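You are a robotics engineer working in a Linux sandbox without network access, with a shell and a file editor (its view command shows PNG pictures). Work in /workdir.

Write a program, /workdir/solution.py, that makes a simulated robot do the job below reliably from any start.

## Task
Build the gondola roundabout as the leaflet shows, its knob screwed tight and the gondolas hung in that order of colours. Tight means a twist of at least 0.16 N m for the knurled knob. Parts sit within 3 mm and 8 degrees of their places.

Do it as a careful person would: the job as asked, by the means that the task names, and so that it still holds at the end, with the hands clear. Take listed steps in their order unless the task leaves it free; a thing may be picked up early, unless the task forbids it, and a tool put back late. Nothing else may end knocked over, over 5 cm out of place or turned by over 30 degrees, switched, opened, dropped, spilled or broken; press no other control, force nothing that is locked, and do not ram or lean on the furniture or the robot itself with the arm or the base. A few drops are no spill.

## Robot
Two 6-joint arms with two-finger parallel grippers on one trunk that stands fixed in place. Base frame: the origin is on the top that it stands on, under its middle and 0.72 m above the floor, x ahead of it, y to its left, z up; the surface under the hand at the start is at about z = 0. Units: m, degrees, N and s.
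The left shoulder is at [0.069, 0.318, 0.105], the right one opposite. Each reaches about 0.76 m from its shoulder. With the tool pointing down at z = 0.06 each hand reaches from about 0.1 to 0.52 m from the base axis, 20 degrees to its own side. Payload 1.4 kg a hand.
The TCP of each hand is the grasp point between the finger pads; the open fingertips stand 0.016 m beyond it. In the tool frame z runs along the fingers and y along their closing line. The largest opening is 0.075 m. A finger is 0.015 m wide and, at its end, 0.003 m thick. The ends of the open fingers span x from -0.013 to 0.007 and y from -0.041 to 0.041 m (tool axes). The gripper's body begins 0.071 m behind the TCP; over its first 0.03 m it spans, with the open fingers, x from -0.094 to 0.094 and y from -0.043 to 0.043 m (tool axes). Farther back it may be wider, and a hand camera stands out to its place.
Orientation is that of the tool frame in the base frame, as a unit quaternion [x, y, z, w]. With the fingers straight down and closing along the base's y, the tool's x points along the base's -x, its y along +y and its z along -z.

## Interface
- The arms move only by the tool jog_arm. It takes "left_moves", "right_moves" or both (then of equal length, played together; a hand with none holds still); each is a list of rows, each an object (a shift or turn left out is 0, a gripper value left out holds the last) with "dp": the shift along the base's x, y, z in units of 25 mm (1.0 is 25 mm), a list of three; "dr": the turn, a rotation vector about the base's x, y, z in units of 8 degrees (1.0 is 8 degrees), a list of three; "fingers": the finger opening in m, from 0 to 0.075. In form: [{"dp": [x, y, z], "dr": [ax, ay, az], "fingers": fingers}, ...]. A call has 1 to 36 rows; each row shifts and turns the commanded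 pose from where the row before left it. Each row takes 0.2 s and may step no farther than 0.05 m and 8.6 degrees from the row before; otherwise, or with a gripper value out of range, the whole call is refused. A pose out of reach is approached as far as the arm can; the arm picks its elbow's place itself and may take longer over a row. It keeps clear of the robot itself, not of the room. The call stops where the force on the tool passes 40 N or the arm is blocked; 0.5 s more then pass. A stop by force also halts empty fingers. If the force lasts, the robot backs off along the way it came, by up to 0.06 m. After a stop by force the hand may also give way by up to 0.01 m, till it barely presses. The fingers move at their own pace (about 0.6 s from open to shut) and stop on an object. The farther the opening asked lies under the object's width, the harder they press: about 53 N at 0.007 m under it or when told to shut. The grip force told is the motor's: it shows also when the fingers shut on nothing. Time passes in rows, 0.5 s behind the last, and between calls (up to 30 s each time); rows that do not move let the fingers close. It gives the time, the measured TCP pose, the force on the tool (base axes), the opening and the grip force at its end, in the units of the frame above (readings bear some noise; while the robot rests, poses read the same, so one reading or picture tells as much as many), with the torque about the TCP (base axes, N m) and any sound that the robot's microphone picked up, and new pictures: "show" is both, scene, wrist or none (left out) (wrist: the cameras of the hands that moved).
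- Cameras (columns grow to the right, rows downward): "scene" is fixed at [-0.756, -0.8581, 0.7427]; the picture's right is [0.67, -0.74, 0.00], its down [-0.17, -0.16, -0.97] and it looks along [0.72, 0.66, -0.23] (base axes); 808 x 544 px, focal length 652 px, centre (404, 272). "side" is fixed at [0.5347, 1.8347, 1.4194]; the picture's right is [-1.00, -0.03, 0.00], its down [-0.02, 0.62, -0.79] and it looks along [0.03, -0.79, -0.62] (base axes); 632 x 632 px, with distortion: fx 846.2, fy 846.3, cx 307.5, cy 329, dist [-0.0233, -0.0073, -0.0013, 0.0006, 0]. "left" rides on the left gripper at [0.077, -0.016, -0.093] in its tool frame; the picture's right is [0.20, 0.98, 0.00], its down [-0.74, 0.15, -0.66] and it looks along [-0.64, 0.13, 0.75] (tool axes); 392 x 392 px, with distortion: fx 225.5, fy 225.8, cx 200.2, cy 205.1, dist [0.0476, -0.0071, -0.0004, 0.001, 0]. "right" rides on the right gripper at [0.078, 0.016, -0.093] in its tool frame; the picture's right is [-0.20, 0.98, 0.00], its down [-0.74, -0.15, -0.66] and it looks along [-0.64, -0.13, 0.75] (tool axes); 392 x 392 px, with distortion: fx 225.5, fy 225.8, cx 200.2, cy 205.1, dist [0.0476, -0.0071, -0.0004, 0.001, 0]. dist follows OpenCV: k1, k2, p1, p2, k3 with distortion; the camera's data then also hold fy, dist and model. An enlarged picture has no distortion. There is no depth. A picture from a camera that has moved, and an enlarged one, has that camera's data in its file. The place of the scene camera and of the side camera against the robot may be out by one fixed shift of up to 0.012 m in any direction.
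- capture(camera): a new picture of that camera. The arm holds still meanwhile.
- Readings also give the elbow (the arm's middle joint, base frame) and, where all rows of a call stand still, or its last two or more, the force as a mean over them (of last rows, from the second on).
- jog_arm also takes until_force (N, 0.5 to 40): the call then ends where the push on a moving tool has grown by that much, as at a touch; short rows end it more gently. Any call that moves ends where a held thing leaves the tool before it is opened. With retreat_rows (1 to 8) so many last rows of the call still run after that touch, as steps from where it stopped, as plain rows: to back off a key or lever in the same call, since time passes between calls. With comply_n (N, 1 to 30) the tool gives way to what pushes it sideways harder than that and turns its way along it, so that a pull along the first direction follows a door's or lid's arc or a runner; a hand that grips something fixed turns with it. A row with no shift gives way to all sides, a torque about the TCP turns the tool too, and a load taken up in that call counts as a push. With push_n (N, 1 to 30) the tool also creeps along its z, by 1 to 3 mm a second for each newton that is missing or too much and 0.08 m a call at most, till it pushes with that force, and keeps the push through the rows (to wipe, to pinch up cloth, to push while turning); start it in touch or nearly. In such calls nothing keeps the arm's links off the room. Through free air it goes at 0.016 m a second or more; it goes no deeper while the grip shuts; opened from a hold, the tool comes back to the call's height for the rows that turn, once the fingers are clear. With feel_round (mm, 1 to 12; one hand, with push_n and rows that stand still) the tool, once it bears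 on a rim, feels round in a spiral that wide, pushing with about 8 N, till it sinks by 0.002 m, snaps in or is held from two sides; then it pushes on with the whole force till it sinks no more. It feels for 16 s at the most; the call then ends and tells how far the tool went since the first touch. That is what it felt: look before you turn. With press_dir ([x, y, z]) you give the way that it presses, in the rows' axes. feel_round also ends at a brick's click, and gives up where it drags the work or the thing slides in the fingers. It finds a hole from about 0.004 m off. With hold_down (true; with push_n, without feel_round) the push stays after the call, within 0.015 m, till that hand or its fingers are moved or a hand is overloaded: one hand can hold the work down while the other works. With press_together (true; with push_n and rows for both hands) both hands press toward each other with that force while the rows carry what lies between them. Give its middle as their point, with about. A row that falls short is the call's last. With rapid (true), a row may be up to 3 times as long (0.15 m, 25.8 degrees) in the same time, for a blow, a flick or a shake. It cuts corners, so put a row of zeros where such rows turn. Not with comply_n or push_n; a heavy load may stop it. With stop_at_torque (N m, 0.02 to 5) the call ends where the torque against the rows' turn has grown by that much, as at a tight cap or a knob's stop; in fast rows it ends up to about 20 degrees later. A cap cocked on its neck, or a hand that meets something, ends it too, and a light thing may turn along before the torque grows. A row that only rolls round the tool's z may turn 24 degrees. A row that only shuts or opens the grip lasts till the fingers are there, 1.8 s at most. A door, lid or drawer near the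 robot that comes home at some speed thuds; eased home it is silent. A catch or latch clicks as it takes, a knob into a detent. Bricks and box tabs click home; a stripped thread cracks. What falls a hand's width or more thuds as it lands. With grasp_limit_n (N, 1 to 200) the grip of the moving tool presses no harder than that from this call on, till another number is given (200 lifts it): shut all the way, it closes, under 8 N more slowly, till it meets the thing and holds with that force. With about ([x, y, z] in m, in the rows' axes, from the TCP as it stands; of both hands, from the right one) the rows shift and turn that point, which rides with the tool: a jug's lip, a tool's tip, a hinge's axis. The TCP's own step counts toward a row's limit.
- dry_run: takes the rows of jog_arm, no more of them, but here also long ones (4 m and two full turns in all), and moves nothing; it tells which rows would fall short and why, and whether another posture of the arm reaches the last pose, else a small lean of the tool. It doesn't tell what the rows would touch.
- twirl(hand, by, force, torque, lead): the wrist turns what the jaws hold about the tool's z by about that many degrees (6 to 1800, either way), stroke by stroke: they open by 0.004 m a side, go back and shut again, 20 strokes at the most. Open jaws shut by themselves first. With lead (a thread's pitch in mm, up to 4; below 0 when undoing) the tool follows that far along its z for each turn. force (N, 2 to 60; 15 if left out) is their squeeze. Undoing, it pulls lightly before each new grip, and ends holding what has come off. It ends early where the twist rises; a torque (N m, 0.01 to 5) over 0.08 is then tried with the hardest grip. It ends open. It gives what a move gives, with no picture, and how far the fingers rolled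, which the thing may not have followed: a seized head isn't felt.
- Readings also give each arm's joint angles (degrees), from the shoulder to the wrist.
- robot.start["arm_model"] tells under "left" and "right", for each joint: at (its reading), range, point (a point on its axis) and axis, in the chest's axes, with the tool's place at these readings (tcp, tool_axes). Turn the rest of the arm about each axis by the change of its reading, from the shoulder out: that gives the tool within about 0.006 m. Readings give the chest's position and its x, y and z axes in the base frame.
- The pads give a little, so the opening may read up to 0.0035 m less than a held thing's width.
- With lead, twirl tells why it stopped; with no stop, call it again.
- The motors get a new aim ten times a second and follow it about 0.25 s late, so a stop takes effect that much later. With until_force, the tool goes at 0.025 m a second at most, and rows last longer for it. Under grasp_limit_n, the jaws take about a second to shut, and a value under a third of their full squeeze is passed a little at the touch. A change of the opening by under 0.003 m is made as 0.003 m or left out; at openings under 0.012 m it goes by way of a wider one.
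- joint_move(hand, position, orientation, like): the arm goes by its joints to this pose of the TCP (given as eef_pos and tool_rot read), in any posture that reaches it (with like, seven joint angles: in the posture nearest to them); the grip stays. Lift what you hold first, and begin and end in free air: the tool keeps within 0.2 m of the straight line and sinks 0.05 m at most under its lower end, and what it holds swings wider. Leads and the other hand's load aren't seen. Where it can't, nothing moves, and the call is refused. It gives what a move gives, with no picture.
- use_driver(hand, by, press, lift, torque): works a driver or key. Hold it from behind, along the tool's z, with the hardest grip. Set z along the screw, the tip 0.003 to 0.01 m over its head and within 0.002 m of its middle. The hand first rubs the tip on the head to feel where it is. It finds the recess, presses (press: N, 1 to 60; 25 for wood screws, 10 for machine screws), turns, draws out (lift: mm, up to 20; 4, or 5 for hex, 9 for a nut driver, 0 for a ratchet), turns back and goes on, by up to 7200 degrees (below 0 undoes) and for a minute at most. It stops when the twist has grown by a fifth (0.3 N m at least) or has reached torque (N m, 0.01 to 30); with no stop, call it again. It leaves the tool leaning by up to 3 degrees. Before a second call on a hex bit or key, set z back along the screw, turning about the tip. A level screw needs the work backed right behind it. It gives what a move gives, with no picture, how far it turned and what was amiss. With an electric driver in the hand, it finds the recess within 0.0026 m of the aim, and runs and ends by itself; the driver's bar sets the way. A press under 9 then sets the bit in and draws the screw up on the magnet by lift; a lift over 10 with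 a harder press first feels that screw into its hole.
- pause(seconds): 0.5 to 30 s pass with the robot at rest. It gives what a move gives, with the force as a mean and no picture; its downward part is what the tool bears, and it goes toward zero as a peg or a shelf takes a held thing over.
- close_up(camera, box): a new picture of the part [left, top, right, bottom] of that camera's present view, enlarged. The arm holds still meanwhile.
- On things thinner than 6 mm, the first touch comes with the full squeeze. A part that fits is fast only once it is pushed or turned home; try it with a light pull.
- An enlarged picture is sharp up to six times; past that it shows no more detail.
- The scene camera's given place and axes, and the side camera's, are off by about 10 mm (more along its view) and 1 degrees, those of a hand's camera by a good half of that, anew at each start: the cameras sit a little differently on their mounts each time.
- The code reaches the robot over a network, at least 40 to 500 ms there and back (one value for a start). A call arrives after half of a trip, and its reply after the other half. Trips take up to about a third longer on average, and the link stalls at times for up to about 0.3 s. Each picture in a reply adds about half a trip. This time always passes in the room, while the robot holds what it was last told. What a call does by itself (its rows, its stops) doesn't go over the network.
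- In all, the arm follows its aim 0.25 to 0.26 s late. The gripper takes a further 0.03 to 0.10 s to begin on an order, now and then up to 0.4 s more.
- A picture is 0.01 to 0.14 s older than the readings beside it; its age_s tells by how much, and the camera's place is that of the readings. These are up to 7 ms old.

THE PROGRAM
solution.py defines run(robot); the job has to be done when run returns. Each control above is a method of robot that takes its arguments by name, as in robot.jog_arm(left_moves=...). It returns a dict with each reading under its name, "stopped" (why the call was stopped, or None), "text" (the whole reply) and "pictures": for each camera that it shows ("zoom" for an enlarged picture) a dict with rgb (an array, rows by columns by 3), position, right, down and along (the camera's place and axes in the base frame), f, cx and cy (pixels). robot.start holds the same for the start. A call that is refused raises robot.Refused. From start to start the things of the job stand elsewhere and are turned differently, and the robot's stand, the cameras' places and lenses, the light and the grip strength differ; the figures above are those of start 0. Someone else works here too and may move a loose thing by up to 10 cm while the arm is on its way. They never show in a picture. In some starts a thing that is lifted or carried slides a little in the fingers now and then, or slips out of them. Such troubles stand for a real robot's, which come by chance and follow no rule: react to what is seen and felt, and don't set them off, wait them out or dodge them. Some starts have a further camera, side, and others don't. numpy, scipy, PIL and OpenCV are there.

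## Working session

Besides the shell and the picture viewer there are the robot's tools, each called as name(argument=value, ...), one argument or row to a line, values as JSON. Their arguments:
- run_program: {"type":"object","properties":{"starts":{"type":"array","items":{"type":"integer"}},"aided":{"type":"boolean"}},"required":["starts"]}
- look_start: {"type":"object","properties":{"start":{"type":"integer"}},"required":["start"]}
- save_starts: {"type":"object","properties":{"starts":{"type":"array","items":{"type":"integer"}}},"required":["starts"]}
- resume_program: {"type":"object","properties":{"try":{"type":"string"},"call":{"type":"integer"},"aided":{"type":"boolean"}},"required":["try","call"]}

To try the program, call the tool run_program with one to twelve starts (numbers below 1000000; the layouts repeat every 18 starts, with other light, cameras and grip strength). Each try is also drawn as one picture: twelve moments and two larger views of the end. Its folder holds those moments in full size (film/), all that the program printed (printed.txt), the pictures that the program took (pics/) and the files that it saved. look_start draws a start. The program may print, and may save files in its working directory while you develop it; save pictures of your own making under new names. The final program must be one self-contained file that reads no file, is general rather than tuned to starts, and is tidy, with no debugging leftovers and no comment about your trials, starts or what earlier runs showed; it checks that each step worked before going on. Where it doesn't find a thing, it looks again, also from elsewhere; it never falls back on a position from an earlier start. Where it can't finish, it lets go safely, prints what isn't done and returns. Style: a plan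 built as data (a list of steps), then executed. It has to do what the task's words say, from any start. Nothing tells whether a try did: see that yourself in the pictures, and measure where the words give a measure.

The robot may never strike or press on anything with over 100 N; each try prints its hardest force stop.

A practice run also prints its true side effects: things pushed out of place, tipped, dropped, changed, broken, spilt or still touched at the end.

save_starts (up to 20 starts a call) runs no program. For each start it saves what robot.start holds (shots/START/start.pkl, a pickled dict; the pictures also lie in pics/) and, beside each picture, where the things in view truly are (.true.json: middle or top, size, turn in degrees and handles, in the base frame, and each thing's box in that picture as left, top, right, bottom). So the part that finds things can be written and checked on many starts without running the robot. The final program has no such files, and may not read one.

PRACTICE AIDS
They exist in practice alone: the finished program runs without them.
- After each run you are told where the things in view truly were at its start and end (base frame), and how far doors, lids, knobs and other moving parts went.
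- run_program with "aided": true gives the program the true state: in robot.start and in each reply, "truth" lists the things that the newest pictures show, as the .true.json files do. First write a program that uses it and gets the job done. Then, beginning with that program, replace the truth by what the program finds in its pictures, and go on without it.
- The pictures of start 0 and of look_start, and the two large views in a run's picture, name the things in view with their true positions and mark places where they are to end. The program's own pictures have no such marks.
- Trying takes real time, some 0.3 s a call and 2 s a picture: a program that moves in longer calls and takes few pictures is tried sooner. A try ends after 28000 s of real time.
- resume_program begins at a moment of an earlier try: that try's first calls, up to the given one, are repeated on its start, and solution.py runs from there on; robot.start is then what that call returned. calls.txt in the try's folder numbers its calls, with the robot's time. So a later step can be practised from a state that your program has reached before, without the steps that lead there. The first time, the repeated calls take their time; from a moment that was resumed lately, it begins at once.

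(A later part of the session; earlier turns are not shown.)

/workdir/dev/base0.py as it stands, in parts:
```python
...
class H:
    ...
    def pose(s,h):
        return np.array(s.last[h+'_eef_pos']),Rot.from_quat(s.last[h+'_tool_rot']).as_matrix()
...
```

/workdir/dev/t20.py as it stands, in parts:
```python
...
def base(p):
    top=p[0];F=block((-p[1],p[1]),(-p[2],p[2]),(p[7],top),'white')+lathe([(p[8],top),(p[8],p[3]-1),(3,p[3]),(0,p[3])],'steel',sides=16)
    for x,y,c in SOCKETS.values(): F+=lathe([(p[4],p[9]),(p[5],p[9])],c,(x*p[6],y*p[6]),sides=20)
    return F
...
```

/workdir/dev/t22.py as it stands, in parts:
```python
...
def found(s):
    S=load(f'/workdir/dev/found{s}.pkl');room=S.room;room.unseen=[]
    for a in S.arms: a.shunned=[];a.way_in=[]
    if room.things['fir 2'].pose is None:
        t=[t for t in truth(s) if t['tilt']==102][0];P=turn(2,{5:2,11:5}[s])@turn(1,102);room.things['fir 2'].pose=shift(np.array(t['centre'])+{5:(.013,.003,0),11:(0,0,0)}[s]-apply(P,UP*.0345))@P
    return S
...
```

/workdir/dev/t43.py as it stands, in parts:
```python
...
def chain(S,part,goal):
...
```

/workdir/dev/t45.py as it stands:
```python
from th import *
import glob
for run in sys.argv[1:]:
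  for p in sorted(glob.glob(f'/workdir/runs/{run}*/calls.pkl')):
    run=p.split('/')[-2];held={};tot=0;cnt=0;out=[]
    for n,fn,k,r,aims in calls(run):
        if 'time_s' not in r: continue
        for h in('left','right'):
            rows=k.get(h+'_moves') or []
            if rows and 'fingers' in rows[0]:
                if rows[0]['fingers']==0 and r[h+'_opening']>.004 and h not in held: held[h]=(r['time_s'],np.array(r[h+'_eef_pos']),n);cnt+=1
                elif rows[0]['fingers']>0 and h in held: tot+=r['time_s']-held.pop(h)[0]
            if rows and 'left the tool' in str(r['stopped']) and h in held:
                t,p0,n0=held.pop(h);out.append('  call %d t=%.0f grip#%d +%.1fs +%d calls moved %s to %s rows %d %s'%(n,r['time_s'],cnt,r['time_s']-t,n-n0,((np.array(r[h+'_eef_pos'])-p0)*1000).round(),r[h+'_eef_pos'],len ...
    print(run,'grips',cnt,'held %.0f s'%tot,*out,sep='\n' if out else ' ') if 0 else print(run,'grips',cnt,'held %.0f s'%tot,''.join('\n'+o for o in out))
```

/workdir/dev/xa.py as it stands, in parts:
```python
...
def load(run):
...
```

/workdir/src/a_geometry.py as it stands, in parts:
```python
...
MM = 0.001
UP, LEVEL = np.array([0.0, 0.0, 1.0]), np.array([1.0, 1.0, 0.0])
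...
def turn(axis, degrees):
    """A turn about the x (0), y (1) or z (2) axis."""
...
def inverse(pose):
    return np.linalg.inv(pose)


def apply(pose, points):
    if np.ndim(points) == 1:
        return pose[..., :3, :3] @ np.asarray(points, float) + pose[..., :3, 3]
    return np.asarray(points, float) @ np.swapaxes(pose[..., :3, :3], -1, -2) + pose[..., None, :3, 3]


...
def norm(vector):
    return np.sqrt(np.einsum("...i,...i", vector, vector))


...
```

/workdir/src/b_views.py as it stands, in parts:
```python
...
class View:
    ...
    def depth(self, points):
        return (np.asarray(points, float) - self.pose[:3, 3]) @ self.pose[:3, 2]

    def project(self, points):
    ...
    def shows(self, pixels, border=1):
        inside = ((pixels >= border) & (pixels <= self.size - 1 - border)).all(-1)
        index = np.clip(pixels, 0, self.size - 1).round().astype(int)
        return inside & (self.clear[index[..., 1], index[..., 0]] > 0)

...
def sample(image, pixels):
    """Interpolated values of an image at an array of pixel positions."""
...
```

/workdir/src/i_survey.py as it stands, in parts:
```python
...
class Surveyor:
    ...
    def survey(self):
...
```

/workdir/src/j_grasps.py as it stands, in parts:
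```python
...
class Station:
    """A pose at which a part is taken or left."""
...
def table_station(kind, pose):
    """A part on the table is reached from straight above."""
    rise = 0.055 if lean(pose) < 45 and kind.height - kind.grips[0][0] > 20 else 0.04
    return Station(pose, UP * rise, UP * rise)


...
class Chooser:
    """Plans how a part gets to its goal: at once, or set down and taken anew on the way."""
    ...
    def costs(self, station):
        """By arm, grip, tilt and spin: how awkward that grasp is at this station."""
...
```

```bash
cd /workdir; cat src/f_finding.py src/g_room.py; cat dev/t43.py dev/t44.py
```

```text
# ---------------------------------------------------------------- calibration

VIEW_SPREAD = np.array([0.7 * MM] * 3 + [0.15] * 3)
RESTING = np.array([0.02, 0.02, 0.2 * MM, 0.1, 0.1, 10.0])


def camera_slopes(view):
    """How the camera shifts and turns with each calibration value."""
    kin, values, columns = view.kin, view.kin.calibration, []
    for step in np.diag(ARM_SPREAD) * 1e-3:
        kin.set_calibration(values + step)
        columns.append(np.concatenate(difference(view.pose, kin.camera(view.q))) / step.sum())
    kin.set_calibration(values)
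    return np.transpose(columns)


def calibrate(kins, sightings, rounds):
    """Adjusts the arms' calibration and the things' poses to the (thing, Edges) pairs together."""
    things = list(dict.fromkeys(thing for thing, _ in sightings))
    views = list(dict.fromkeys(edges.view for _, edges in sightings))
    spreads = {**dict.fromkeys(kins, ARM_SPREAD), **dict.fromkeys(views, VIEW_SPREAD),
               **dict.fromkeys(things, RESTING)}
    spread = np.concatenate(list(spreads.values()))
    columns = dict(zip(spreads, np.split(np.arange(len(spread)), np.cumsum([len(s) for s in spreads.values()]))))
    priors = {thing: thing.pose for thing in things}
    for _ in range(rounds):
        now = np.zeros(len(spread))
        for kin in kins:
            now[columns[kin]] = kin.calibration
        for thing in things:
            now[columns[thing]] = np.concatenate(difference(priors[thing], thing.pose))
        matrix, pull = np.diag(spread ** -2.0), now / spread ** 2
        for view in views:
            view.place()
        by_arm = {view: camera_slopes(view) for view in views}
        for thing, edges in sightings:
            view = edges.view
            own, misses = edges.equations(thing.pose, thing.pose[:3, 3])
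            camera = -edges.equations(thing.pose, view.pose[:3, 3])[0]
            slopes = np.c_[own, camera, camera @ by_arm[view]]
            used = np.r_[columns[thing], columns[view], columns[view.kin]]
            matrix[np.ix_(used, used)] += slopes.T @ slopes
            pull[used] += slopes.T @ misses
        step = -np.linalg.solve(matrix, pull)
        for kin in kins:
            kin.set_calibration(kin.calibration + step[columns[kin]])
        for thing in things:
            thing.pose = moved(thing.pose, *step[columns[thing]].reshape(2, 3))
        for view in views:
            view.pose = moved(view.kin.camera(view.q), *step[columns[view]].reshape(2, 3))


# ---------------------------------------------------------------- finding things on the table

CELL = 5 * MM
TABLE_GRID = np.stack(np.meshgrid(np.arange(-0.2, 0.75, CELL), np.arange(-0.7, 0.95, CELL), 0.0,
                                  indexing="ij"), -1)[:, :, 0]


def colour_at(views, colour, points):
    """How far the pictures agree that these points have a colour."""
    total, count = np.zeros(points.shape[:-1]), np.full(points.shape[:-1], 0.3)
    for view in views:
        distance = norm(points - view.pose[:3, 3])
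        near = (distance < 0.65) & (view.depth(points) > 0.6 * distance)
        if near.any():
            pixels = view.project(points[near])
            shown = view.shows(pixels)
            total[near] += shown * sample(colour_map(view, colour).astype(np.float32) / 100 + NEUTRAL, pixels)
            count[near] += shown
    return total / count


def blobs(heat, radius, count):
    """The places of the strongest spots of about this radius in a map over TABLE_GRID; NaN is unknown."""
    known = np.isfinite(heat).astype(float)
    inner, outer = (cv2.GaussianBlur(np.nan_to_num(heat), (0, 0), size) / (cv2.GaussianBlur(known, (0, 0), size) + 0.1)
                    for size in (0.6 * radius / CELL, 1.5 * radius / CELL))
    spots = (inner - 0.9 * outer) * known
    peaks = (spots == ndimage.maximum_filter(spots, int(2 * radius / CELL) | 1)) & (spots > max(0.02, 0.3 * spots.max()))
    return TABLE_GRID[peaks][np.argsort(-spots[peaks])[:count]]


def level_shifts(radius, step):
    steps = np.arange(-radius, radius + step / 2, step)
    shifts = np.array(list(itertools.product(steps, steps, [0.0])))
    return shifts[norm(shifts) <= radius]


def best_slide(views, shape, poses, shifts, others=(), blur=0):
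    """Of these poses, each moved by each of the shifts, the one that matches best: its score and itself."""
    scores = np.mean([[slide(view, shape, pose, shifts, others, blur) for pose in poses] for view in views], 0)
    which, where = np.unravel_index(scores.argmax(), scores.shape)
    return scores.max(), shift(shifts[where]) @ poses[which]


def slide_across(view, shape, poses, reach, others=()):
    """For each pose, the best match with a picture when it is shifted across the line of sight, and that shift."""
    shifts = level_shifts(reach, reach / 16) @ view.pose[:3, :3].T
    blur = int(np.clip(0.8 * MM * view.scale(apply(poses[0], shape.middle)), 1, 4))
    scores = np.array([slide(view, shape, pose, shifts, others, blur) for pose in poses]) * (1 - 0.15 * norm(shifts) / reach)
    return scores.max(1), shifts[scores.argmax(1)]


def best_views(views, centre, radius, count):
    """The pictures that show most of this ball, and show it largest."""
    rim = centre + np.r_[np.eye(3), -np.eye(3), np.zeros((1, 3))] * radius
    worth = [((view.shows(view.project(rim)) & (view.depth(rim) > 0.03)).mean() - 0.5) * view.focal[0]
             / norm(centre - view.pose[:3, 3]) for view in views]
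    return [views[k] for k in np.argsort(worth)[::-1][:count] if worth[k] > 0]


def fit_alone(view, shape, poses, others=()):
    """Fits a large shape in one picture whose camera may be some degrees off."""
    eye, pose = view.pose[:3, 3], poses[0]
    for degrees in (10, 3):
        ray = apply(pose, shape.middle) - eye
        reach = math.radians(degrees) * norm(ray)
        slid = best_slide([view], shape, poses, level_shifts(reach, reach / 24) @ view.pose[:3, :3].T, others, blur=3)[1]
        by = slid[:3, 3] - pose[:3, 3]
        swivel = pose_of(eye, np.degrees(np.cross(unit(ray), unit(ray + by)))) @ shift(-eye)
        found = fit([view], shape, swivel @ shift(-by) @ slid, (0.02, 0.02, 0.02, 2, 2, 4), others, tolerance=6 * MM, rounds=7)
        pose = found.pose
        poses = pose @ turn(2, [-3, 0, 3])
        if found.edges > 0.7:
            break
    return found


def locate_base(views):
    shape, level = KINDS["base"].shape, TRAY_TOP * MM

    def ring_colours(view, pose):
        rim = heading(np.arange(0, 360, 45)) * 8.5
        return sum(sample(colour_map(view, colour).astype(np.float32), view.project(
            apply(pose, (rim + (x * SOCKET_OFFSET, y * SOCKET_OFFSET, PLATE_TOP)) * MM))).mean()
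            for x, y, colour in SOCKETS.values())

    best = []
    for place in blobs(colour_at(views, "white", TABLE_GRID + UP * (level + PLATE_TOP * MM)), 0.1, 4) + UP * level:
        fits = [fit_alone(view, shape, upright(place, np.arange(-45, 45, 6)))
                for view in best_views(views, place, 0.07, 3)]
        best = max(best, fits, key=lambda group: sum(f.score for f in group))
    if not best or max(f.score for f in best) < 0.5:
        raise Trouble("the base was not found")
    clearest = max(best, key=lambda f: f.score * f.shown)
    pose = max(clearest.pose @ turn(2, np.arange(0, 360, 90)), key=lambda p: ring_colours(clearest.found[0].view, p))
    return upright([*np.median([f.pose[:2, 3] for f in best if f.score > 0.5], 0), level], bearing(pose[:3, 0]))


def sight_base(views, base):
    """The base's edges in each of the pictures that show it well."""
    fits = [fit_alone(view, base.kind.shape, base.pose @ turn(2, np.arange(-8, 9, 4)))
            for view in best_views(views, base.pose[:3, 3], 0.05, len(views))]
    return [(base, f.found[0]) for f in fits if f.score > 0.5 and f.shown > 0.35]


def locate_fingers(kin, views):
    """Finds where the camera sits on the tool, from the open fingers that all its pictures show."""
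    faces = []
    for rings in (finger_rings(side, WIDE)[:3] for side in (-1, 1)):
        faces += [Face(rings[0], "dark")] + [Face(np.array([low[k - 1], low[k], high[k], high[k - 1]]), "dark")
                                             for high, low in zip(rings, rings[1:]) for k in range(4)]
    shape, view = Shape(faces, 360), copy.copy(views[0])
    shape.painted[:] = False
    view.rgb, view.pose = np.mean([v.rgb for v in views], 0).astype(np.uint8), kin.told_mount
    view.clear = np.ones_like(view.clear)
    shifts = level_shifts(20 * MM, 0.5 * MM) @ view.pose[:3, :3].T
    poses = [shift(view.pose[:3, 2] * depth * MM) for depth in range(-20, 21, 2)]
    pose = best_slide([view], shape, poses, shifts, blur=1)[1]
    for _ in range(2):
        found = fit([view], shape, pose, (0.01, 0.01, 0.01, 0.4, 0.4, 0.4), prior=np.eye(4), tolerance=0.8 * MM)
        pose = found.pose
    debug("fingers", kin.side, found.score, difference(np.eye(4), pose))  # dev
    if found.edges < 0.4:
        raise Trouble(f"the {kin.side} camera does not show its fingers")
    kin.camera_in_tool = inverse(pose) @ kin.told_mount
    kin.unshift()


def locate_tray(views, base):
    """Finds the tray on which the base stands."""
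    shape, others = KINDS["tray"].shape, [(base.kind.shape, base.pose)]
    pose = upright(base.pose[:3, 3])
    return fit(views, shape, pose, (0.02, 0.02, 0.1 * MM, 0.01, 0.01, 1), others, tolerance=6 * MM, count=900).pose


def locate_leaflet(views, tray, others):
    """Finds the leaflet, which stands somewhere along the tray's far side."""
    shape = KINDS["leaflet"].shape
    poses = tray.pose @ shift(np.array([(TRAY_X[1] + 46, y, -TRAY_TOP) for y in range(-330, 330, 20)]) * MM)
    pose = best_slide(views, shape, poses, level_shifts(12 * MM, 2 * MM), others, blur=1)[1]
    found = fit(views, shape, pose, (4 * MM, 0.01, 0.5 * MM, 0.05, 0.05, 1), others, tolerance=3 * MM, count=400)
    debug("leaflet", found.edges, found.colour, dmm(tray.pose, found.pose), dmm(pose, found.pose))  # dev
    if found.edges < 0.3:
        raise Trouble("the leaflet was not found")
    return found.pose


STANDING = (0.02, 0.02, 1.5 * MM, 1, 1, 20)
LYING = (0.02, 0.02, 3 * MM, 8, 8, 20)
LIKELY = 0.27    # the least score of a fit that is believed


def resting_poses(kind, place, levels, manner):
    """The poses in which a part may rest with its colour over this place."""
    if manner == "standing":
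        poses = turn(2, np.arange(0, kind.shape.period or 1, min(30, 600 / kind.radius)))
    elif manner == "lying" and kind.lying:
        poses = raised(turn(2, np.arange(0, 360, 18)) @ turn(1, kind.lying[0]), kind.lying[1] * MM)
    elif manner == "leaning" and len(levels) > 1 and not kind.shape.period:
        poses, levels = turn(2, np.arange(0, 360, 45)) @ turn(1, min(450 / kind.radius, 25)), [0.7 * max(levels)]
    else:
        return []
    poses = np.concatenate([raised(poses, level) for level in levels])
    return shift((place - apply(poses, kind.spot)) * LEVEL) @ poses


def guesses(room, kind, views, cells):
    """Yields fits of a kind of part at likely places among these cells, the cheaply found ones first."""
    others, floor = room.shapes(), TABLE_GRID[cells] + np.outer(room.level(TABLE_GRID[cells]), UP)

    def heat_at(height):
        heat = np.full(cells.shape, np.nan)
        heat[cells] = colour_at(views, kind.colour, floor + UP * height)
        return heat

    def fits(places, manner, reach, view_count):
        slid = []
        for place in places:
            levels = np.unique(room.level(place + heading(np.arange(0, 360, 45)) * min(kind.radius, 30) * MM))
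            poses = resting_poses(kind, place, levels, manner)
            near = best_views(views, place + kind.spot, 0.7 * kind.shape.reach, 5)
            if len(poses) and len(near) > 1:
                slid.append((*best_slide(near[:view_count], kind.shape, poses, level_shifts(reach, 1.2 * MM), others, 1), near))
        for _, pose, near in sorted(slid, key=lambda entry: -entry[0])[:3]:
            yield fit(near, kind.shape, pose, STANDING if manner == "standing" else LYING, others, tolerance=2 * MM, count=150)

    radius, heat = min(kind.radius, 60) * MM, heat_at(kind.spot[2])
    yield from fits(blobs(heat, radius, 5), "standing", 0.016 + radius / 4, 4)
    yield from fits(blobs(heat_at(min(radius, 0.02)), radius, 3), "lying", 0.016, 3)
    yield from fits(blobs(heat, radius, 5), "leaning", 0.016, 3)
    step = max(7, round(kind.radius * MM / CELL))
    tiles = TABLE_GRID[::step, ::step][ndimage.maximum_filter(np.nan_to_num(heat), step)[::step, ::step] > 0.4]
    swept = list(fits(tiles, "standing", 0.75 * step * CELL, 2))
    yield from swept
    yield from fits([found.pose[:3, 3] * LEVEL for found in swept], "leaning", 0.016, 3)


def locate_part(room, kind, views, cells):
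    """The best fit of a kind of part on the free ones among these cells of TABLE_GRID, or None."""
    best = None
    spots = TABLE_GRID + np.multiply.outer(room.level(TABLE_GRID).clip(TRAY_TOP * MM), UP) + kind.spot
    for found in guesses(room, kind, views, cells & room.vacant(spots)):
        if found.score > (best.score if best else 0.5 * LIKELY) and room.has_space(kind, found.pose):
            best = found
            if best.score > kind.sure:
                break
    return best


# ---------------------------------------------------------------- what the arms have to keep clear of

FAR = 0.04
TRUNK = [drum(50, 0, 50), drum(32, 50, 160), box((-260, 10), (-32, 32), (100, 800))]
FOOT = [box((-36, 36), (-100, 100), (0, 4)), drum(40, 0, 140)]
# The cores that the robot's own guard keeps the hands away from.
CORES = {"trunk": [drum(34, 0, 40), drum(7, -40, 500).at(shift((0.008, 0, 0.09)) @ turn(1, -19))],
         "foot": box((-22, 22), (-88, 88), (0, 42)), "shoulder": box((-30, 44), (-5, 5), (-12, 12)),
         "upper arm": box((-10, 10), (-20, 20), (0, 264))}
TABLE = box((-900, 900), (-1500, 1500), (-100, 0))
# Round the tray, in its frame: a rack beside a box, two benches and the wall.
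FURNITURE = [box((160, 400), (-715, -346), (-9, 40)), box((-130, 500), (522, 1500), (-9, 185)),
             box((-300, 500), (-1800, -718), (-9, 230)), box((390, 600), (-1800, 1500), (-9, 1500))]
# Until they have been seen: whatever stands on the table, and whatever stands round it.
UNSEEN_PARTS = [box((-900, 900), (-1500, 1500), (0, 95))]
UNSEEN_FURNITURE = UNSEEN_PARTS + [box((near, 900), (-1500, 1500), (0, top))
                                   for near, top in ((100, 205), (520, 300), (600, 1500))]


def gaps_to(groups, some_balls):
    """The gap from each ball to the nearest solid of these groups, up to FAR."""
    flat = some_balls.reshape(-1, 4)
    gaps = np.full(len(flat), FAR)
    lows, highs = np.array((flat[:, :3] - flat[:, 3:] - FAR).T), np.array((flat[:, :3] + flat[:, 3:] + FAR).T)
    for solids in filter(None, groups):
        corners = np.concatenate([solid.corners for solid in solids])
        near = np.flatnonzero(lows[2] < corners[:, 2].max())
        for k in (1, 0):
            near = near[(lows[k, near] < corners[:, k].max()) & (highs[k, near] > corners[:, k].min())]
        for solid in solids if len(near) else ():
            gaps[near] = np.minimum(gaps[near], solid.distances(flat[near, :3]) - flat[near, 3])
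    return gaps.reshape(some_balls.shape[:-1])


def guard_gap(kin, q, hand):
    """How far these postures are from being refused because the hand would meet the robot's body."""
    frames, hand = kin.frames(q), hand[hand[:, 3] > 0]
    guarded = np.concatenate([placed(frames[3], WRIST_BALLS + (0, 0, 0, 15 * MM)),
                              placed(frames[6], np.c_[hand[:, :3], np.minimum(hand[:, 3] + 22 * MM, 37 * MM)])], -2)
    feet = [[CORES["foot"].at(shift(kin.foot * (1, side, 0)))] for side in (-1, 1)]
    return np.min([gaps_to([CORES["trunk"], *feet], guarded),
                   gaps_to([[CORES["shoulder"]]], placed(inverse(frames[0]), guarded)),
                   gaps_to([[CORES["upper arm"]]], placed(inverse(frames[1]), guarded))], (0, -1))


def thinned(some_balls):
    """All the large balls and a few of the small ones."""
    radii = some_balls.reshape(-1, *some_balls.shape[-2:])[0, :, 3]
    return some_balls[..., (radii > 15 * MM) | (np.arange(len(radii)) % 3 == 0), :]


def gap_between(ones, others):
    """Roughly the least gap between two sets of balls; either may be a stack of sets."""
    ones, others = thinned(ones).astype(np.float32), thinned(others).astype(np.float32)
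    a, b = ones[..., :3], np.swapaxes(others[..., :3], -1, -2)
    squares = (a * a).sum(-1)[..., None] + (b * b).sum(-2)[..., None, :] - 2 * a @ b
    return (np.sqrt(np.abs(squares)) - ones[..., 3, None] - others[..., None, :, 3]).min((-1, -2))


def sight_lines(eyes, targets):
    """Small balls along the lines from the eyes to the targets, but for their ends."""
    way = unit(targets - eyes)
    points = np.linspace(eyes + 0.03 * way, targets - 0.02 * way, 30, axis=1)
    return np.concatenate([points, np.full(points.shape[:2] + (1,), 4 * MM)], -1)


class Room:
    """What is known of the table and of the things on it."""

    def __init__(self, names):
        self.things = {name: Thing(name, KINDS[name.rstrip(" 12")]) for name in ("tray", "leaflet", "base", *names)}
        self.tray, self.leaflet, self.base, *self.parts = self.things.values()
        self.kins = []
        self.unseen = UNSEEN_FURNITURE

    @property
    def fixtures(self):
        feet = [solid.at(kin.stand @ shift(kin.foot * LEVEL)) for kin in self.kins for solid in FOOT]
        furniture = [] if self.leaflet.pose is None else self.leaflet.solids + [solid.at(self.tray.pose) for solid in FURNITURE]
        return TRUNK + feet + furniture

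    def standing(self, ignore=()):
        return [thing for thing in self.things.values() if thing.pose is not None and thing not in ignore]

    def shapes(self, ignore=()):
        """The shapes that may hide something from a camera, with their poses."""
        return [(thing.kind.shape, thing.pose) for thing in self.standing(ignore)]

    def obstacles(self, ignore=()):
        """Groups of solids: all that stands on the table or round it."""
        return [[solid] for solid in self.fixtures] + [thing.solids for thing in self.standing([self.leaflet, *ignore])]

    def floor(self):
        """Groups of solids: what loose parts rest on."""
        slabs = (box(TRAY_X, TRAY_Y, (-TRAY_TOP, 0)), self.tray.pose), (PLATE, self.base.pose)
        return [[TABLE]] + [[slab.at(pose)] for slab, pose in slabs if pose is not None]

    def level(self, points):
        """The height of the base's plate, the tray or the bare table under these points."""
        x, y, _ = np.moveaxis(apply(inverse(self.tray.pose), points), -1, 0) / MM
        on_tray = (x > TRAY_X[0]) & (x < TRAY_X[1]) & (y > TRAY_Y[0]) & (y < TRAY_Y[1])
        on_plate = np.abs(apply(inverse(self.base.pose), points)[..., :2]).max(-1) < self.base.kind.radius * MM
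        return (TRAY_TOP * on_tray + PLATE_TOP * on_plate) * MM

    def move(self, thing, pose):
        """Notes a thing's new pose; what it carries goes along."""
        for rider in self.parts:
            if rider.on is thing:
                self.move(rider, pose @ inverse(thing.pose) @ rider.pose)
        thing.pose = pose

    def vacant(self, points):
        """Where nothing is known to stand."""
        return gaps_to(self.obstacles(), np.insert(points, 3, 0.0, -1)) > 3 * MM

    def has_space(self, kind, pose):
        body = placed(pose, np.r_[kind.balls, [[*kind.spot, 7 * MM]]])
        return gaps_to([thing.solids for thing in self.standing()], body).min() > -4 * MM


# random drops: t43.py layouts
from t39 import *
from lib import _G
rng=np.random.default_rng(int(os.environ.get('SEED',0)))
def chain(S,part,goal):
    room=S.room;o=[];worst=0;cs=[]
    for i in range(7):
        _G['log']=io.StringIO()
        try:c=next_carry(room,S.arms,part,goal)
        except Trouble: return o+['NONE'],999,cs
        g=[int(x[0]) for x in np.nonzero((grasps_of(c.part.kind)[0]==c.tool_in_part).all((-1,-2)))]
        o.append('%s%s%s%s:%.0f(%.0f)'%('' if c.part is part else 'ASIDE '+c.part.name+' ',c.arm.side[0],'' if g[0]==0 else 'g%d/'%g[0],TILTS[g[1]],c.cost,Chooser(room,[c.arm],c.part).costs(c.start)[(0,*g)]));worst=max(worst,c.cost);cs.append(c)
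        if c.end is goal:return o,worst,cs
        c.part.pose=c.end.pose
    return o+['LOOP'],999,cs
def path_of(c):
    arm=c.arm;p=c.part.pose;arm.other.q=arm.other.home;arm.load=c.part;c.part.pose=None;arm.load_in_tool=inverse(c.tool_in_part);arm.opening=c.width
    arm.q=arm.kin.joints(shift(c.start.laden)@c.start.pose@c.tool_in_part);R=[]
    go=arm.go;arm.go=lambda g:R.append(arm.route(g));deliver(arm,c.end);del arm.go
    Q=[arm.q]+(R[0] or []);Q=np.concatenate([np.linspace(a,b,int(max(travel(a,b)/.022,norm(a-b)/6.5))+2) for a,b in zip(Q,Q[1:])] or [Q])
    P=arm.kin.tool(Q)@arm.load_in_tool;arm.load=None;c.part.pose=p;arm.q=arm.home;return P
if __name__=='__main__':
  for s in map(int,sys.argv[1:]):
    S=found(s);room=S.room;t0=time.time();paths={}
    for n,(final,goal) in goals(room).items():
        part=room.things[n];kind=part.kind
        o,w,cs=chain(S,part,goal)
        if w>12: print(s,n,'plain',*o,flush=True)
        P=paths[n]=np.concatenate([path_of(c) for c in cs]);saved={t:t.pose for t in room.parts};part.pose=None
        for k in range(200):
            at=apply(P[rng.integers(len(P))],kind.shape.middle)+rng.normal(0,.025,3)
            lying=kind.lying and (kind.height>50 or rng.random()<(kind.height/kind.radius/2)**2*.35)
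            pose=turn(2,rng.uniform(0,360))@(raised(turn(1,kind.lying[0]),kind.lying[1]*MM) if lying else np.eye(4));pose=shift((at-apply(pose,kind.shape.middle))*LEVEL)@pose
            lv=room.level(apply(pose,kind.balls[:,:3]));pose=raised(pose,lv.max())
            if room.level(at)==lv.max() and gaps_to(room.obstacles([part]),placed(pose,kind.balls)).min()>MM:break
        part.pose=pose;state=pickle.dumps((S,n,goal));o,w,_=chain(S,part,goal)
        if w>(55 if not kind.steady else 30):
            print(s,n,'lying' if lying else 'up',(at[:2]/MM).round(),'in base',(apply(inverse(room.base.pose),at)[:2]/MM).round(),'level',lv.max(),*o,flush=True)
            open('drops/%d_%s_%s.pkl'%(s,n.replace(' ','_'),os.environ.get('SEED',0)),'wb').write(state)
        for t,p in saved.items():t.pose=p
        part.pose=final;part.on=room.base
    pickle.dump((paths,room.tray.pose,room.base.pose),open(f'drops/paths{s}.p','wb'));print(s,'%.0fs'%(time.time()-t0),flush=True)
from t43 import *
for p in sys.argv[1:]:
    S,n,goal=load(p);room=S.room;part=room.things[n];C=Chooser(room,S.arms,part);st=table_station(part.kind,part.pose)
    print(p,'in base',(apply(inverse(room.base.pose),part.middle)/MM).round(),'axis',part.pose[:3,2].round(1),'base',room.base.pose[:2,3].round(2),[r[:70] for r in ranges(C.costs(st))])
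    why(S,part,st,(-150,150),1)
```

```bash
cd /workdir/dev; cat t39.py | head -30; cat > t53.py <<'E'
from t39 import *
ims=[]
for s in range(0,18):
    S=survey(s);F_=found(s);room=F_.room
    V=S.views if hasattr(S,'views') else S[0].views
    L=room.leaflet.pose@turn(1,30.5)
    G=np.stack(np.meshgrid(0.,np.linspace(.21,-.21,630),np.linspace(.13,0.003,190),indexing='ij'),-1)[0].transpose(1,0,2);X=apply(L,G)
    best=np.zeros(X.shape[:2]);im=np.zeros(X.shape,np.uint8)
    for v in V:
        p=v.project(X);r=X-v.pose[:3,3];w=v.shows(p)*(v.depth(X)>.6*norm(r))/norm(r).mean();m=w>best;im[m]=sample(v.rgb,p)[m];best=np.maximum(best,w)
    ims.append(im[:,130:])
cv2.imwrite('m.png',np.vstack([np.hstack(ims[i:i+3]) for i in range(0,18,3)])[...,::-1])
E
python t53.py
```

```text
from t33 import *
def why(S,part,station,tilts,n=3):
    C=Chooser(S.room,S.arms,part)
    for arm in S.arms:
      for g in range(len(C.tools)):
        tools=(station.pose@C.tools[g]);q=arm.kin.joints(shift(station.way)[:,None,None]@tools)
        sl=arm.kin.slack(q).min(0);ok=(sl>2)&(np.abs(q[...,4]).max(0)<76)&C.fits[g]&(np.abs(tools[...,2,1])<.45)&((TILTS>=tilts[0])&(TILTS<=tilts[1]))[:,None]
        arm.opening=C.widths[g].max()+.006;arm.other.q=arm.other.home;R=[]
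        for i,j in zip(*np.nonzero(ok)):
            c=arm.clearance(q[:,i,j],None,[part]);R.append((c.min(),i,j,c.argmin()))
        p,part.pose=part.pose,None
        for c,i,j,k in sorted(R,reverse=True)[:n]: print('  ',arm.side,g,'gap %.1f tilt %d spin %d way %d slack %.0f'%(c/MM,TILTS[i],SPINS[j],k,sl[i,j]),q[k,i,j].round(),what(arm,q[k,i,j]))
        part.pose=p
if __name__=='__main__':
  for s,name in ((5,'fir 2'),(11,'fir 2'),(14,'fir 2')):
    S,part,goal=upto(s,name);room=S.room;C=Chooser(room,S.arms,part);st=table_station(part.kind,part.pose)
    print(s,name,part.pose[:3,3],part.pose[:3,2],'goal',goal.pose[:3,3],'\n goal',ranges(C.final_costs(goal)),'\n start',ranges(C.costs(st)))
    for spot in C.free_spots(3):
        rs=C.relays(spot);print(' spot',spot,len(rs),rs and [r[:200] for r in ranges(np.min([np.where(np.abs(TILTS)[:,None]<75,C.costs(r),np.inf) for r in rs],0))])
```

View /workdir/dev/m.png

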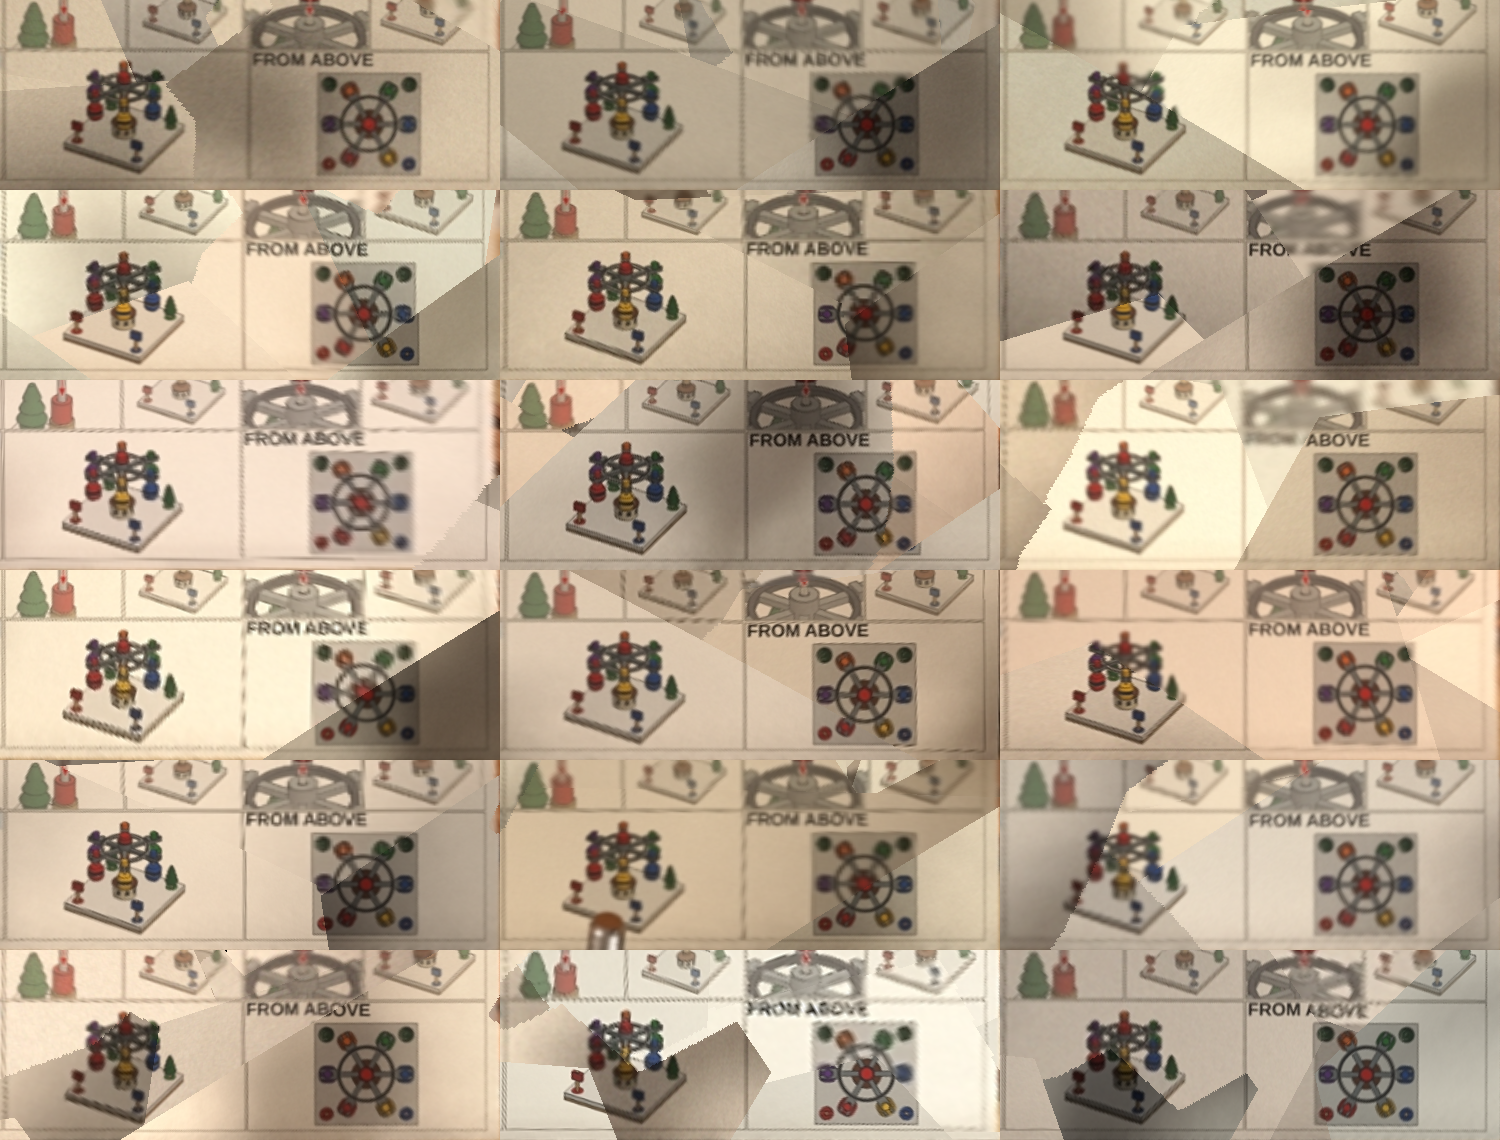

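```bash
cd /workdir/dev; ls drops/*.pkl | wc -l; cat > t54.py <<'E'
from t43 import *
for p in sorted(glob.glob('drops/*.pkl'))[int(sys.argv[1])::2]:
    S,n,goal=load(p);room=S.room;part=room.things[n];where=(apply(inverse(room.base.pose),part.middle)/MM).round();ax=part.pose[:3,2].round(1);t0=time.time()
    o,w,_=chain(S,part,goal);print(p[6:-4],where,ax,'base',room.base.pose[:2,3].round(2),*o,'%.0fs'%(time.time()-t0),flush=True)
E
python t54.py 0 > o1.txt 2>&1 & python t54.py 1 > o2.txt 2>&1; wait; cat o1.txt o2.txt; sed -n 150,249p ../src/a_geometry.py
```

```text
14
0_long_sleeve_0 [26. 37. 33.] [-0.7 -0.7  0. ] base [0.31 0.35] NONE 0s
10_orange_gondola_0 [145.  40.  18.] [ 1.  -0.2  0. ] base [0.36 0.2 ] NONE 1s
11_red_gondola_0 [-118.  123.   17.] [ 1.  -0.2  0. ] base [0.26 0.19] NONE 0s
13_blue_flag_0 [ 36. -11.  25.] [-0.9  0.5  0. ] base [0.31 0.14] NONE 0s
14_long_sleeve_0 [-59. 123.  12.] [ 0.8 -0.5  0. ] base [0.35 0.19] NONE 0s
2_blue_gondola_0 [-27. -86.  38.] [0.9 0.5 0. ] base [0.36 0.15] NONE 1s
4_blue_gondola_0 [ 68. -42.  38.] [-0.8 -0.6  0. ] base [0.32 0.14] NONE 1s
0_orange_gondola_0 [ 58. 129.  17.] [-0.8 -0.7  0. ] base [0.31 0.35] NONE 1s
11_red_flag_0 [-36.  38.  25.] [-0.9  0.4  0. ] base [0.26 0.19] NONE 0s
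12_red_gondola_0 [-78.  34.  38.] [ 0.8 -0.6  0. ] base [0.31 0.15] NONE 2s
13_knob_0 [ 11. -69.  36.] [0.7 0.7 0. ] base [0.31 0.14] NONE 0s
1_red_gondola_0 [-29.  53.  38.] [ 1.  -0.2  0. ] base [0.26 0.2 ] NONE 0s
3_red_flag_0 [-37.  48.  25.] [ 0.5 -0.9  0. ] base [0.27 0.19] lg1/114:60(7) r60:43(7) l12:2(1) 9s
9_knob_0 [ 26. -52.  31.] [0. 0. 1.] base [0.26 0.2 ] NONE 1s
        """The values are those that ARM_SPREAD lists."""
        self.calibration = values
        stand, self.offsets, mount, sag = np.split(values, (6, 12, 18))
        self.stand = pose_of(self.foot + stand[:3], stand[3:]) @ shift(-self.foot)
        self.mount = moved(self.camera_in_tool, mount[:3], mount[3:])
        self.sag = SAG * (1 + np.repeat(sag, 3))

    def unshift(self):
        """Drops the shift of the stand that made the model agree with the pictures at one place."""
        self.set_calibration(self.calibration)

    def flange_read(self, reply):
        rotvec = Rotation.from_quat(reply[f"{self.side}_tool_rot"]).as_rotvec(degrees=True)
        return pose_of(reply[f"{self.side}_eef_pos"], rotvec)

    def joints_of(self, angles):
        s = self.sign
        return np.array([-s * angles[0], angles[1], angles[3], angles[4], s * (angles[5] - 90), -s * angles[6]])

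    def frames(self, q):
        """The frames behind each of the six joints, and the flange."""
        q = np.moveaxis(q, -1, 0)
        yaw = shift(self.foot) @ turn(2, q[0])
        shoulder = yaw @ shift((0.02, 0, 0)) @ turn(1, q[1])
        elbow = shoulder @ shift((0, 0, UPPER_ARM)) @ turn(1, q[2] - 90)
        pitch = elbow @ shift(FOREARM) @ turn(1, q[3])
        swing = pitch @ shift((WRIST_LINK, 0, 0)) @ turn(2, q[4])
        roll = swing @ turn(0, q[5])
        return yaw, shoulder, elbow, pitch, swing, roll, roll @ (turn(1, 90) @ shift(TCP_FROM_WRIST))

    def flange(self, q):
        return self.frames(q)[-1]

    def flange_joints(self, pose):
        """The joints that give this flange pose, whatever their limits; NaN if out of reach."""
        wrist = apply(pose, -TCP_FROM_WRIST) - self.foot
        yaw = bearing(wrist)
        m = turn(2, -yaw) @ pose
        swing = np.arcsin(np.clip(m[..., 1, 2], -1, 1))
        pitch = np.arctan2(-m[..., 2, 2], m[..., 0, 2])
        roll = np.arctan2(m[..., 1, 0], m[..., 1, 1])
        out = norm(wrist[..., :2]) - 0.02 - WRIST_LINK * np.cos(pitch)
        high = wrist[..., 2] + WRIST_LINK * np.sin(pitch)
        fore = math.hypot(*FOREARM)
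        cosine = (out * out + high * high - UPPER_ARM ** 2 - fore ** 2) / (2 * UPPER_ARM * fore)
        bend = np.arccos(np.where(np.abs(cosine) < 1, cosine, np.nan))
        shoulder = np.arctan2(out, high) - np.arctan2(fore * np.sin(bend), UPPER_ARM + fore * cosine)
        elbow = bend + math.atan2(FOREARM[2], FOREARM[0])
        return np.degrees(np.stack([np.radians(yaw), shoulder, elbow, pitch - shoulder - elbow + math.pi / 2,
                                    swing, roll], -1))

    def slack(self, q):
        """Degrees left to the nearest joint limit, to a stretched elbow, or to the wrist standing over the yaw axis."""
        shoulder, fore, pitch = np.radians(np.moveaxis(np.cumsum(q[..., 1:4], -1) - (0, 90, 90), -1, 0))
        out = 0.02 + UPPER_ARM * np.sin(shoulder) + FOREARM[0] * np.cos(fore) + FOREARM[2] * np.sin(fore) + WRIST_LINK * np.cos(pitch)
        left = np.min([np.minimum(q - self.low, self.high - q).min(-1), (q[..., 2] - 25) / 2, (out - 0.03) / (4 * MM)], 0)
        return np.nan_to_num(left, nan=-180.0)

    def axes(self, q):
        """A point on each joint's axis, the axes, and the flange."""
        frames = self.frames(q)
        return (np.stack([f[..., :3, 3] for f in frames[:6]], -2),
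                np.stack([f[..., :3, k] for f, k in zip(frames, (2, 1, 1, 1, 2, 0))], -2), frames[6])

    def slopes(self, q, point):
        """How a point carried by the tool shifts (m) and turns, per degree of each joint."""
        at, axes, _ = self.axes(q)
        return np.c_[np.radians(np.cross(axes, point - at)), axes].T

    def weight_torques(self, q):
        at, axes, flange = self.axes(q)
        centres = np.concatenate([(at[..., 1:4, :] + at[..., 2:5, :]) / 2, at[..., 4:5, :],
                                  apply(flange, [(-0.044, 0, -0.09)])], -2)
        carried = np.triu(np.ones((6, 5)), -1) * LINK_MASSES
        lever = carried @ centres - carried.sum(1)[:, None] * at
        return 9.81 * (axes[..., 1] * lever[..., 0] - axes[..., 0] * lever[..., 1])

    def bent(self, q):
        """How far the joints truly are from their readings."""
        return self.offsets + self.sag * self.weight_torques(q)

    def camera(self, q):
        return self.stand @ self.flange(q + self.bent(q)) @ self.mount

    def tool(self, q):
        return self.camera(q) @ inverse(self.camera_in_tool)

    def joints(self, tool):
        """The readings at which the tool truly has this pose; NaN if out of reach."""
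        true = self.flange_joints(inverse(self.stand) @ tool @ (self.camera_in_tool @ inverse(self.mount)))
        return true - self.bent(true - self.offsets)


def camera_pose(picture):
    pose = shift(picture["position"])
    axes = np.transpose([picture["right"], picture["down"], picture["along"]])
    pose[:3, :3] = Rotation.from_matrix(axes).as_matrix()
    return pose
```

```bash
cd /workdir/dev; cat t33.py | head -30; grep -n "def pointing" -A8 ../src/*.py; grep -n "PINCH =\|HAND_BALLS =\|FINGER_BALLS =\|LEFT_CAMERA_BALLS =" -A3 ../src/b_views.py ../src/a_geometry.py; grep -n "def hand_balls" -A8 ../src/*.py; python t45.py 036 037 038 039 2>&1 | tail -15; cat > t55.py <<'E'
from t43 import *
for p in sorted(glob.glob('drops/*.pkl')):
    S,n,goal=load(p);room=S.room;part=room.things[n];C=Chooser(room,S.arms,part)
    print(p[6:-4],'%.1f %.1f'%(C.costs(table_station(part.kind,part.pose)).min(),C.costs(Station(part.pose,UP*.003,UP*.003)).min()))
E
python t55.py
```

```text
from t22 import *
def fix(B,s):
    r=B.room;F_=load(f'/workdir/dev/found{s%18}.pkl').room
    if not hasattr(r,'leaflet'): r.leaflet=r.things['leaflet']=Thing('leaflet',KINDS['leaflet'],r.tray.pose@inverse(F_.tray.pose)@F_.leaflet.pose)
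    for a in B.arms: a.shunned=[]
    return B
def what(arm,q):
    room=arm.room;hand=arm.hand();b=arm.body(q)[3:]
    G={t.name:gaps_to([t.solids],b) for t in room.standing()};G.update({'fix%d'%(i-7):gaps_to([[s]],b) for i,s in enumerate(room.fixtures)});G['floor']=gaps_to(room.floor(),b)+8*MM*(b[...,3]<4*MM)
    G['guard']=np.array([guard_gap(arm.kin,q,hand)]);G['other']=np.array([gap_between(b,arm.other.body(arm.other.q))-.025])
    return [(k,round(G[k].min()/MM),int(G[k].argmin()-11)) for k in sorted(G,key=lambda k:G[k].min())[:2]]
def cases():
  for run,k,name in (('036_start28','k1053','blue gondola'),('035_start13','k0717','blue gondola'),*[('036_start19',k,n) for k,n in zip(sys.argv[1:],('knob','red gondola'))]):
    B=fix(load(f'../runs/{run}/{k}_step.pkl'),int(run[9:]));room=B.room;arm=[a for a in B.arms if a.load] or None
    if not arm: print(run,k,'no load',[a.q.round() for a in B.arms],[what(a,a.q) for a in B.arms]);continue
    arm=arm[0];station=goals(room)[name][1]
    if arm.side=='right': station=table_station(arm.load.kind,upright(next(Chooser(room,B.arms,arm.load).free_spots(1))))
    tools=station.pose@turn(2,np.arange(0,360,5))@inverse(arm.load_in_tool);costs=strain(arm,tools,station,arm.opening,[],.0005)
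    arm.other.q=arm.other.home
    yield run,arm,arm.kin.joints(shift(station.laden)@tools[costs.argmin()])
if __name__=='__main__':
  for run,arm,goal in cases():
    print(run,arm.q.round(),goal.round(),what(arm,arm.q),what(arm,goal))
    q=np.linspace(arm.q,goal,24);t=time.time();print((arm.clearance(q)/MM).round(0),time.time()-t)
    for _ in range(3):
        t=time.time();r=arm.route(goal);P=r and np.array([arm.q,*r])
        print(r and (len(r),travel(P[1:],P[:-1]).sum().round(2),travel(P[0],P[-1]).round(2),(arm.clearance(P)/MM).round()),time.time()-t)
../src/a_geometry.py:112:def pointing(yaw, tilt):
../src/a_geometry.py-113-    """The tool pointing down, its fingers then swung by tilt toward the bearing yaw."""
../src/a_geometry.py-114-    return turn(2, yaw) @ turn(1, 180 - np.asarray(tilt))
../src/a_geometry.py-115-
../src/a_geometry.py-116-
../src/a_geometry.py-117-# ---------------------------------------------------------------- kinematics
../src/a_geometry.py-118-
../src/a_geometry.py-119-UPPER_ARM, FOREARM, WRIST_LINK = 0.264, (0.245, 0.0, 0.06), 0.074
../src/a_geometry.py-120-TCP_FROM_WRIST = np.array([0.0441, 0.0, 0.1662])
../src/b_views.py:4:PINCH = np.array([0, 0, 10 * MM])    # the point between the pads that goes on a part's axis
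../src/b_views.py-5-# Cross-sections of a finger in the tool frame: z, x of its back edge, x of its front edge, thickness.
../src/b_views.py-6-FINGER = np.array([(16, -5.5, 6, 2.9), (-12.5, -27.8, 7.7, 6.7), (-32, -43.5, 8.5, 14),
../src/b_views.py-7-                   (-45, -66, 8.5, 21), (-53, -94, 8.5, 26), (-70, -94, 8.5, 27)])
--
../src/b_views.py:38:FINGER_BALLS = finger_balls()
../src/b_views.py-39-UPPER_ARM_BALLS = balls((0, 0, 30), (0, 0, 264), 50, 6)
../src/b_views.py-40-FOREARM_BALLS = balls((50, 0, 60), (245, 0, 60), 42, 6)
../src/b_views.py:41:HAND_BALLS = np.concatenate([balls((-81, y, -75), (-5, y, -75), 16, 4) for y in (-34, -11, 11, 34)]
../src/b_views.py-42-                            + [balls((-44, 0, -105), (-44, 0, -135), 34, 2)])
../src/b_views.py-43-WRIST_BALLS = balls((74, 0, 0), (74, 0, 60), 42, 2)
../src/b_views.py:44:LEFT_CAMERA_BALLS = np.r_[balls((-10, -4, -122), (65, -15, -114), 11, 6), balls((86, -18, -104), (86, -18, -104), 20, 1)]
../src/b_views.py-45-
../src/b_views.py-46-
../src/b_views.py-47-def placed(pose, some_balls):
../src/b_views.py:58:def hand_balls(kin, opening):
../src/b_views.py-59-    """The hand in the tool frame: camera, body and fingers."""
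../src/b_views.py-60-    finger = FINGER_BALLS + (0, opening / 2, 0, 0)
../src/b_views.py-61-    return np.r_[LEFT_CAMERA_BALLS * (1, kin.sign, 1, 1), HAND_BALLS, finger, finger * (1, -1, 1, 1)]
../src/b_views.py-62-
../src/b_views.py-63-
../src/b_views.py-64-# ---------------------------------------------------------------- pictures
../src/b_views.py-65-
../src/b_views.py-66-class View:
  call 158 t=386 grip#1 +9.8s +4 calls moved [-167. -226.   53.] to [0.247, 0.2704, 0.1241] rows 15 in row 11 
038_start39 grips 40 held 907 s 
039_start36 grips 47 held 1053 s 
039_start37 grips 43 held 922 s 
039_start38 grips 46 held 1234 s 
039_start41 grips 50 held 1305 s 
039_start42 grips 43 held 1225 s 
039_start43 grips 45 held 1451 s 
039_start44 grips 42 held 940 s 
039_start45 grips 45 held 939 s 
  call 486 t=858 grip#9 +8.0s +4 calls moved [187. 134. 270.] to [0.1806, 0.005, 0.2996] rows 20 in row 7 (
  call 1335 t=2251 grip#43 +8.7s +3 calls moved [-14. -26. 229.] to [0.2044, 0.0319, 0.3154] rows 10 in row 10 
039_start50 grips 42 held 892 s 
039_start53 grips 48 held 1368 s 
  call 242 t=558 grip#3 +15.7s +9 calls moved [-6. -3. 18.] to [0.2328, 0.4212, 0.101] rows 7 in row 6 (
0_long_sleeve_0 inf 11.6
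0_orange_gondola_0 inf 5.2
10_orange_gondola_0 inf 2.3
11_red_flag_0 inf inf
11_red_gondola_0 inf 12.1
12_red_gondola_0 inf inf
13_blue_flag_0 inf inf
13_knob_0 inf 4.0
14_long_sleeve_0 inf inf
1_red_gondola_0 inf inf
2_blue_gondola_0 inf inf
3_red_flag_0 6.6 6.5
4_blue_gondola_0 inf 4.4
9_knob_0 inf inf
```

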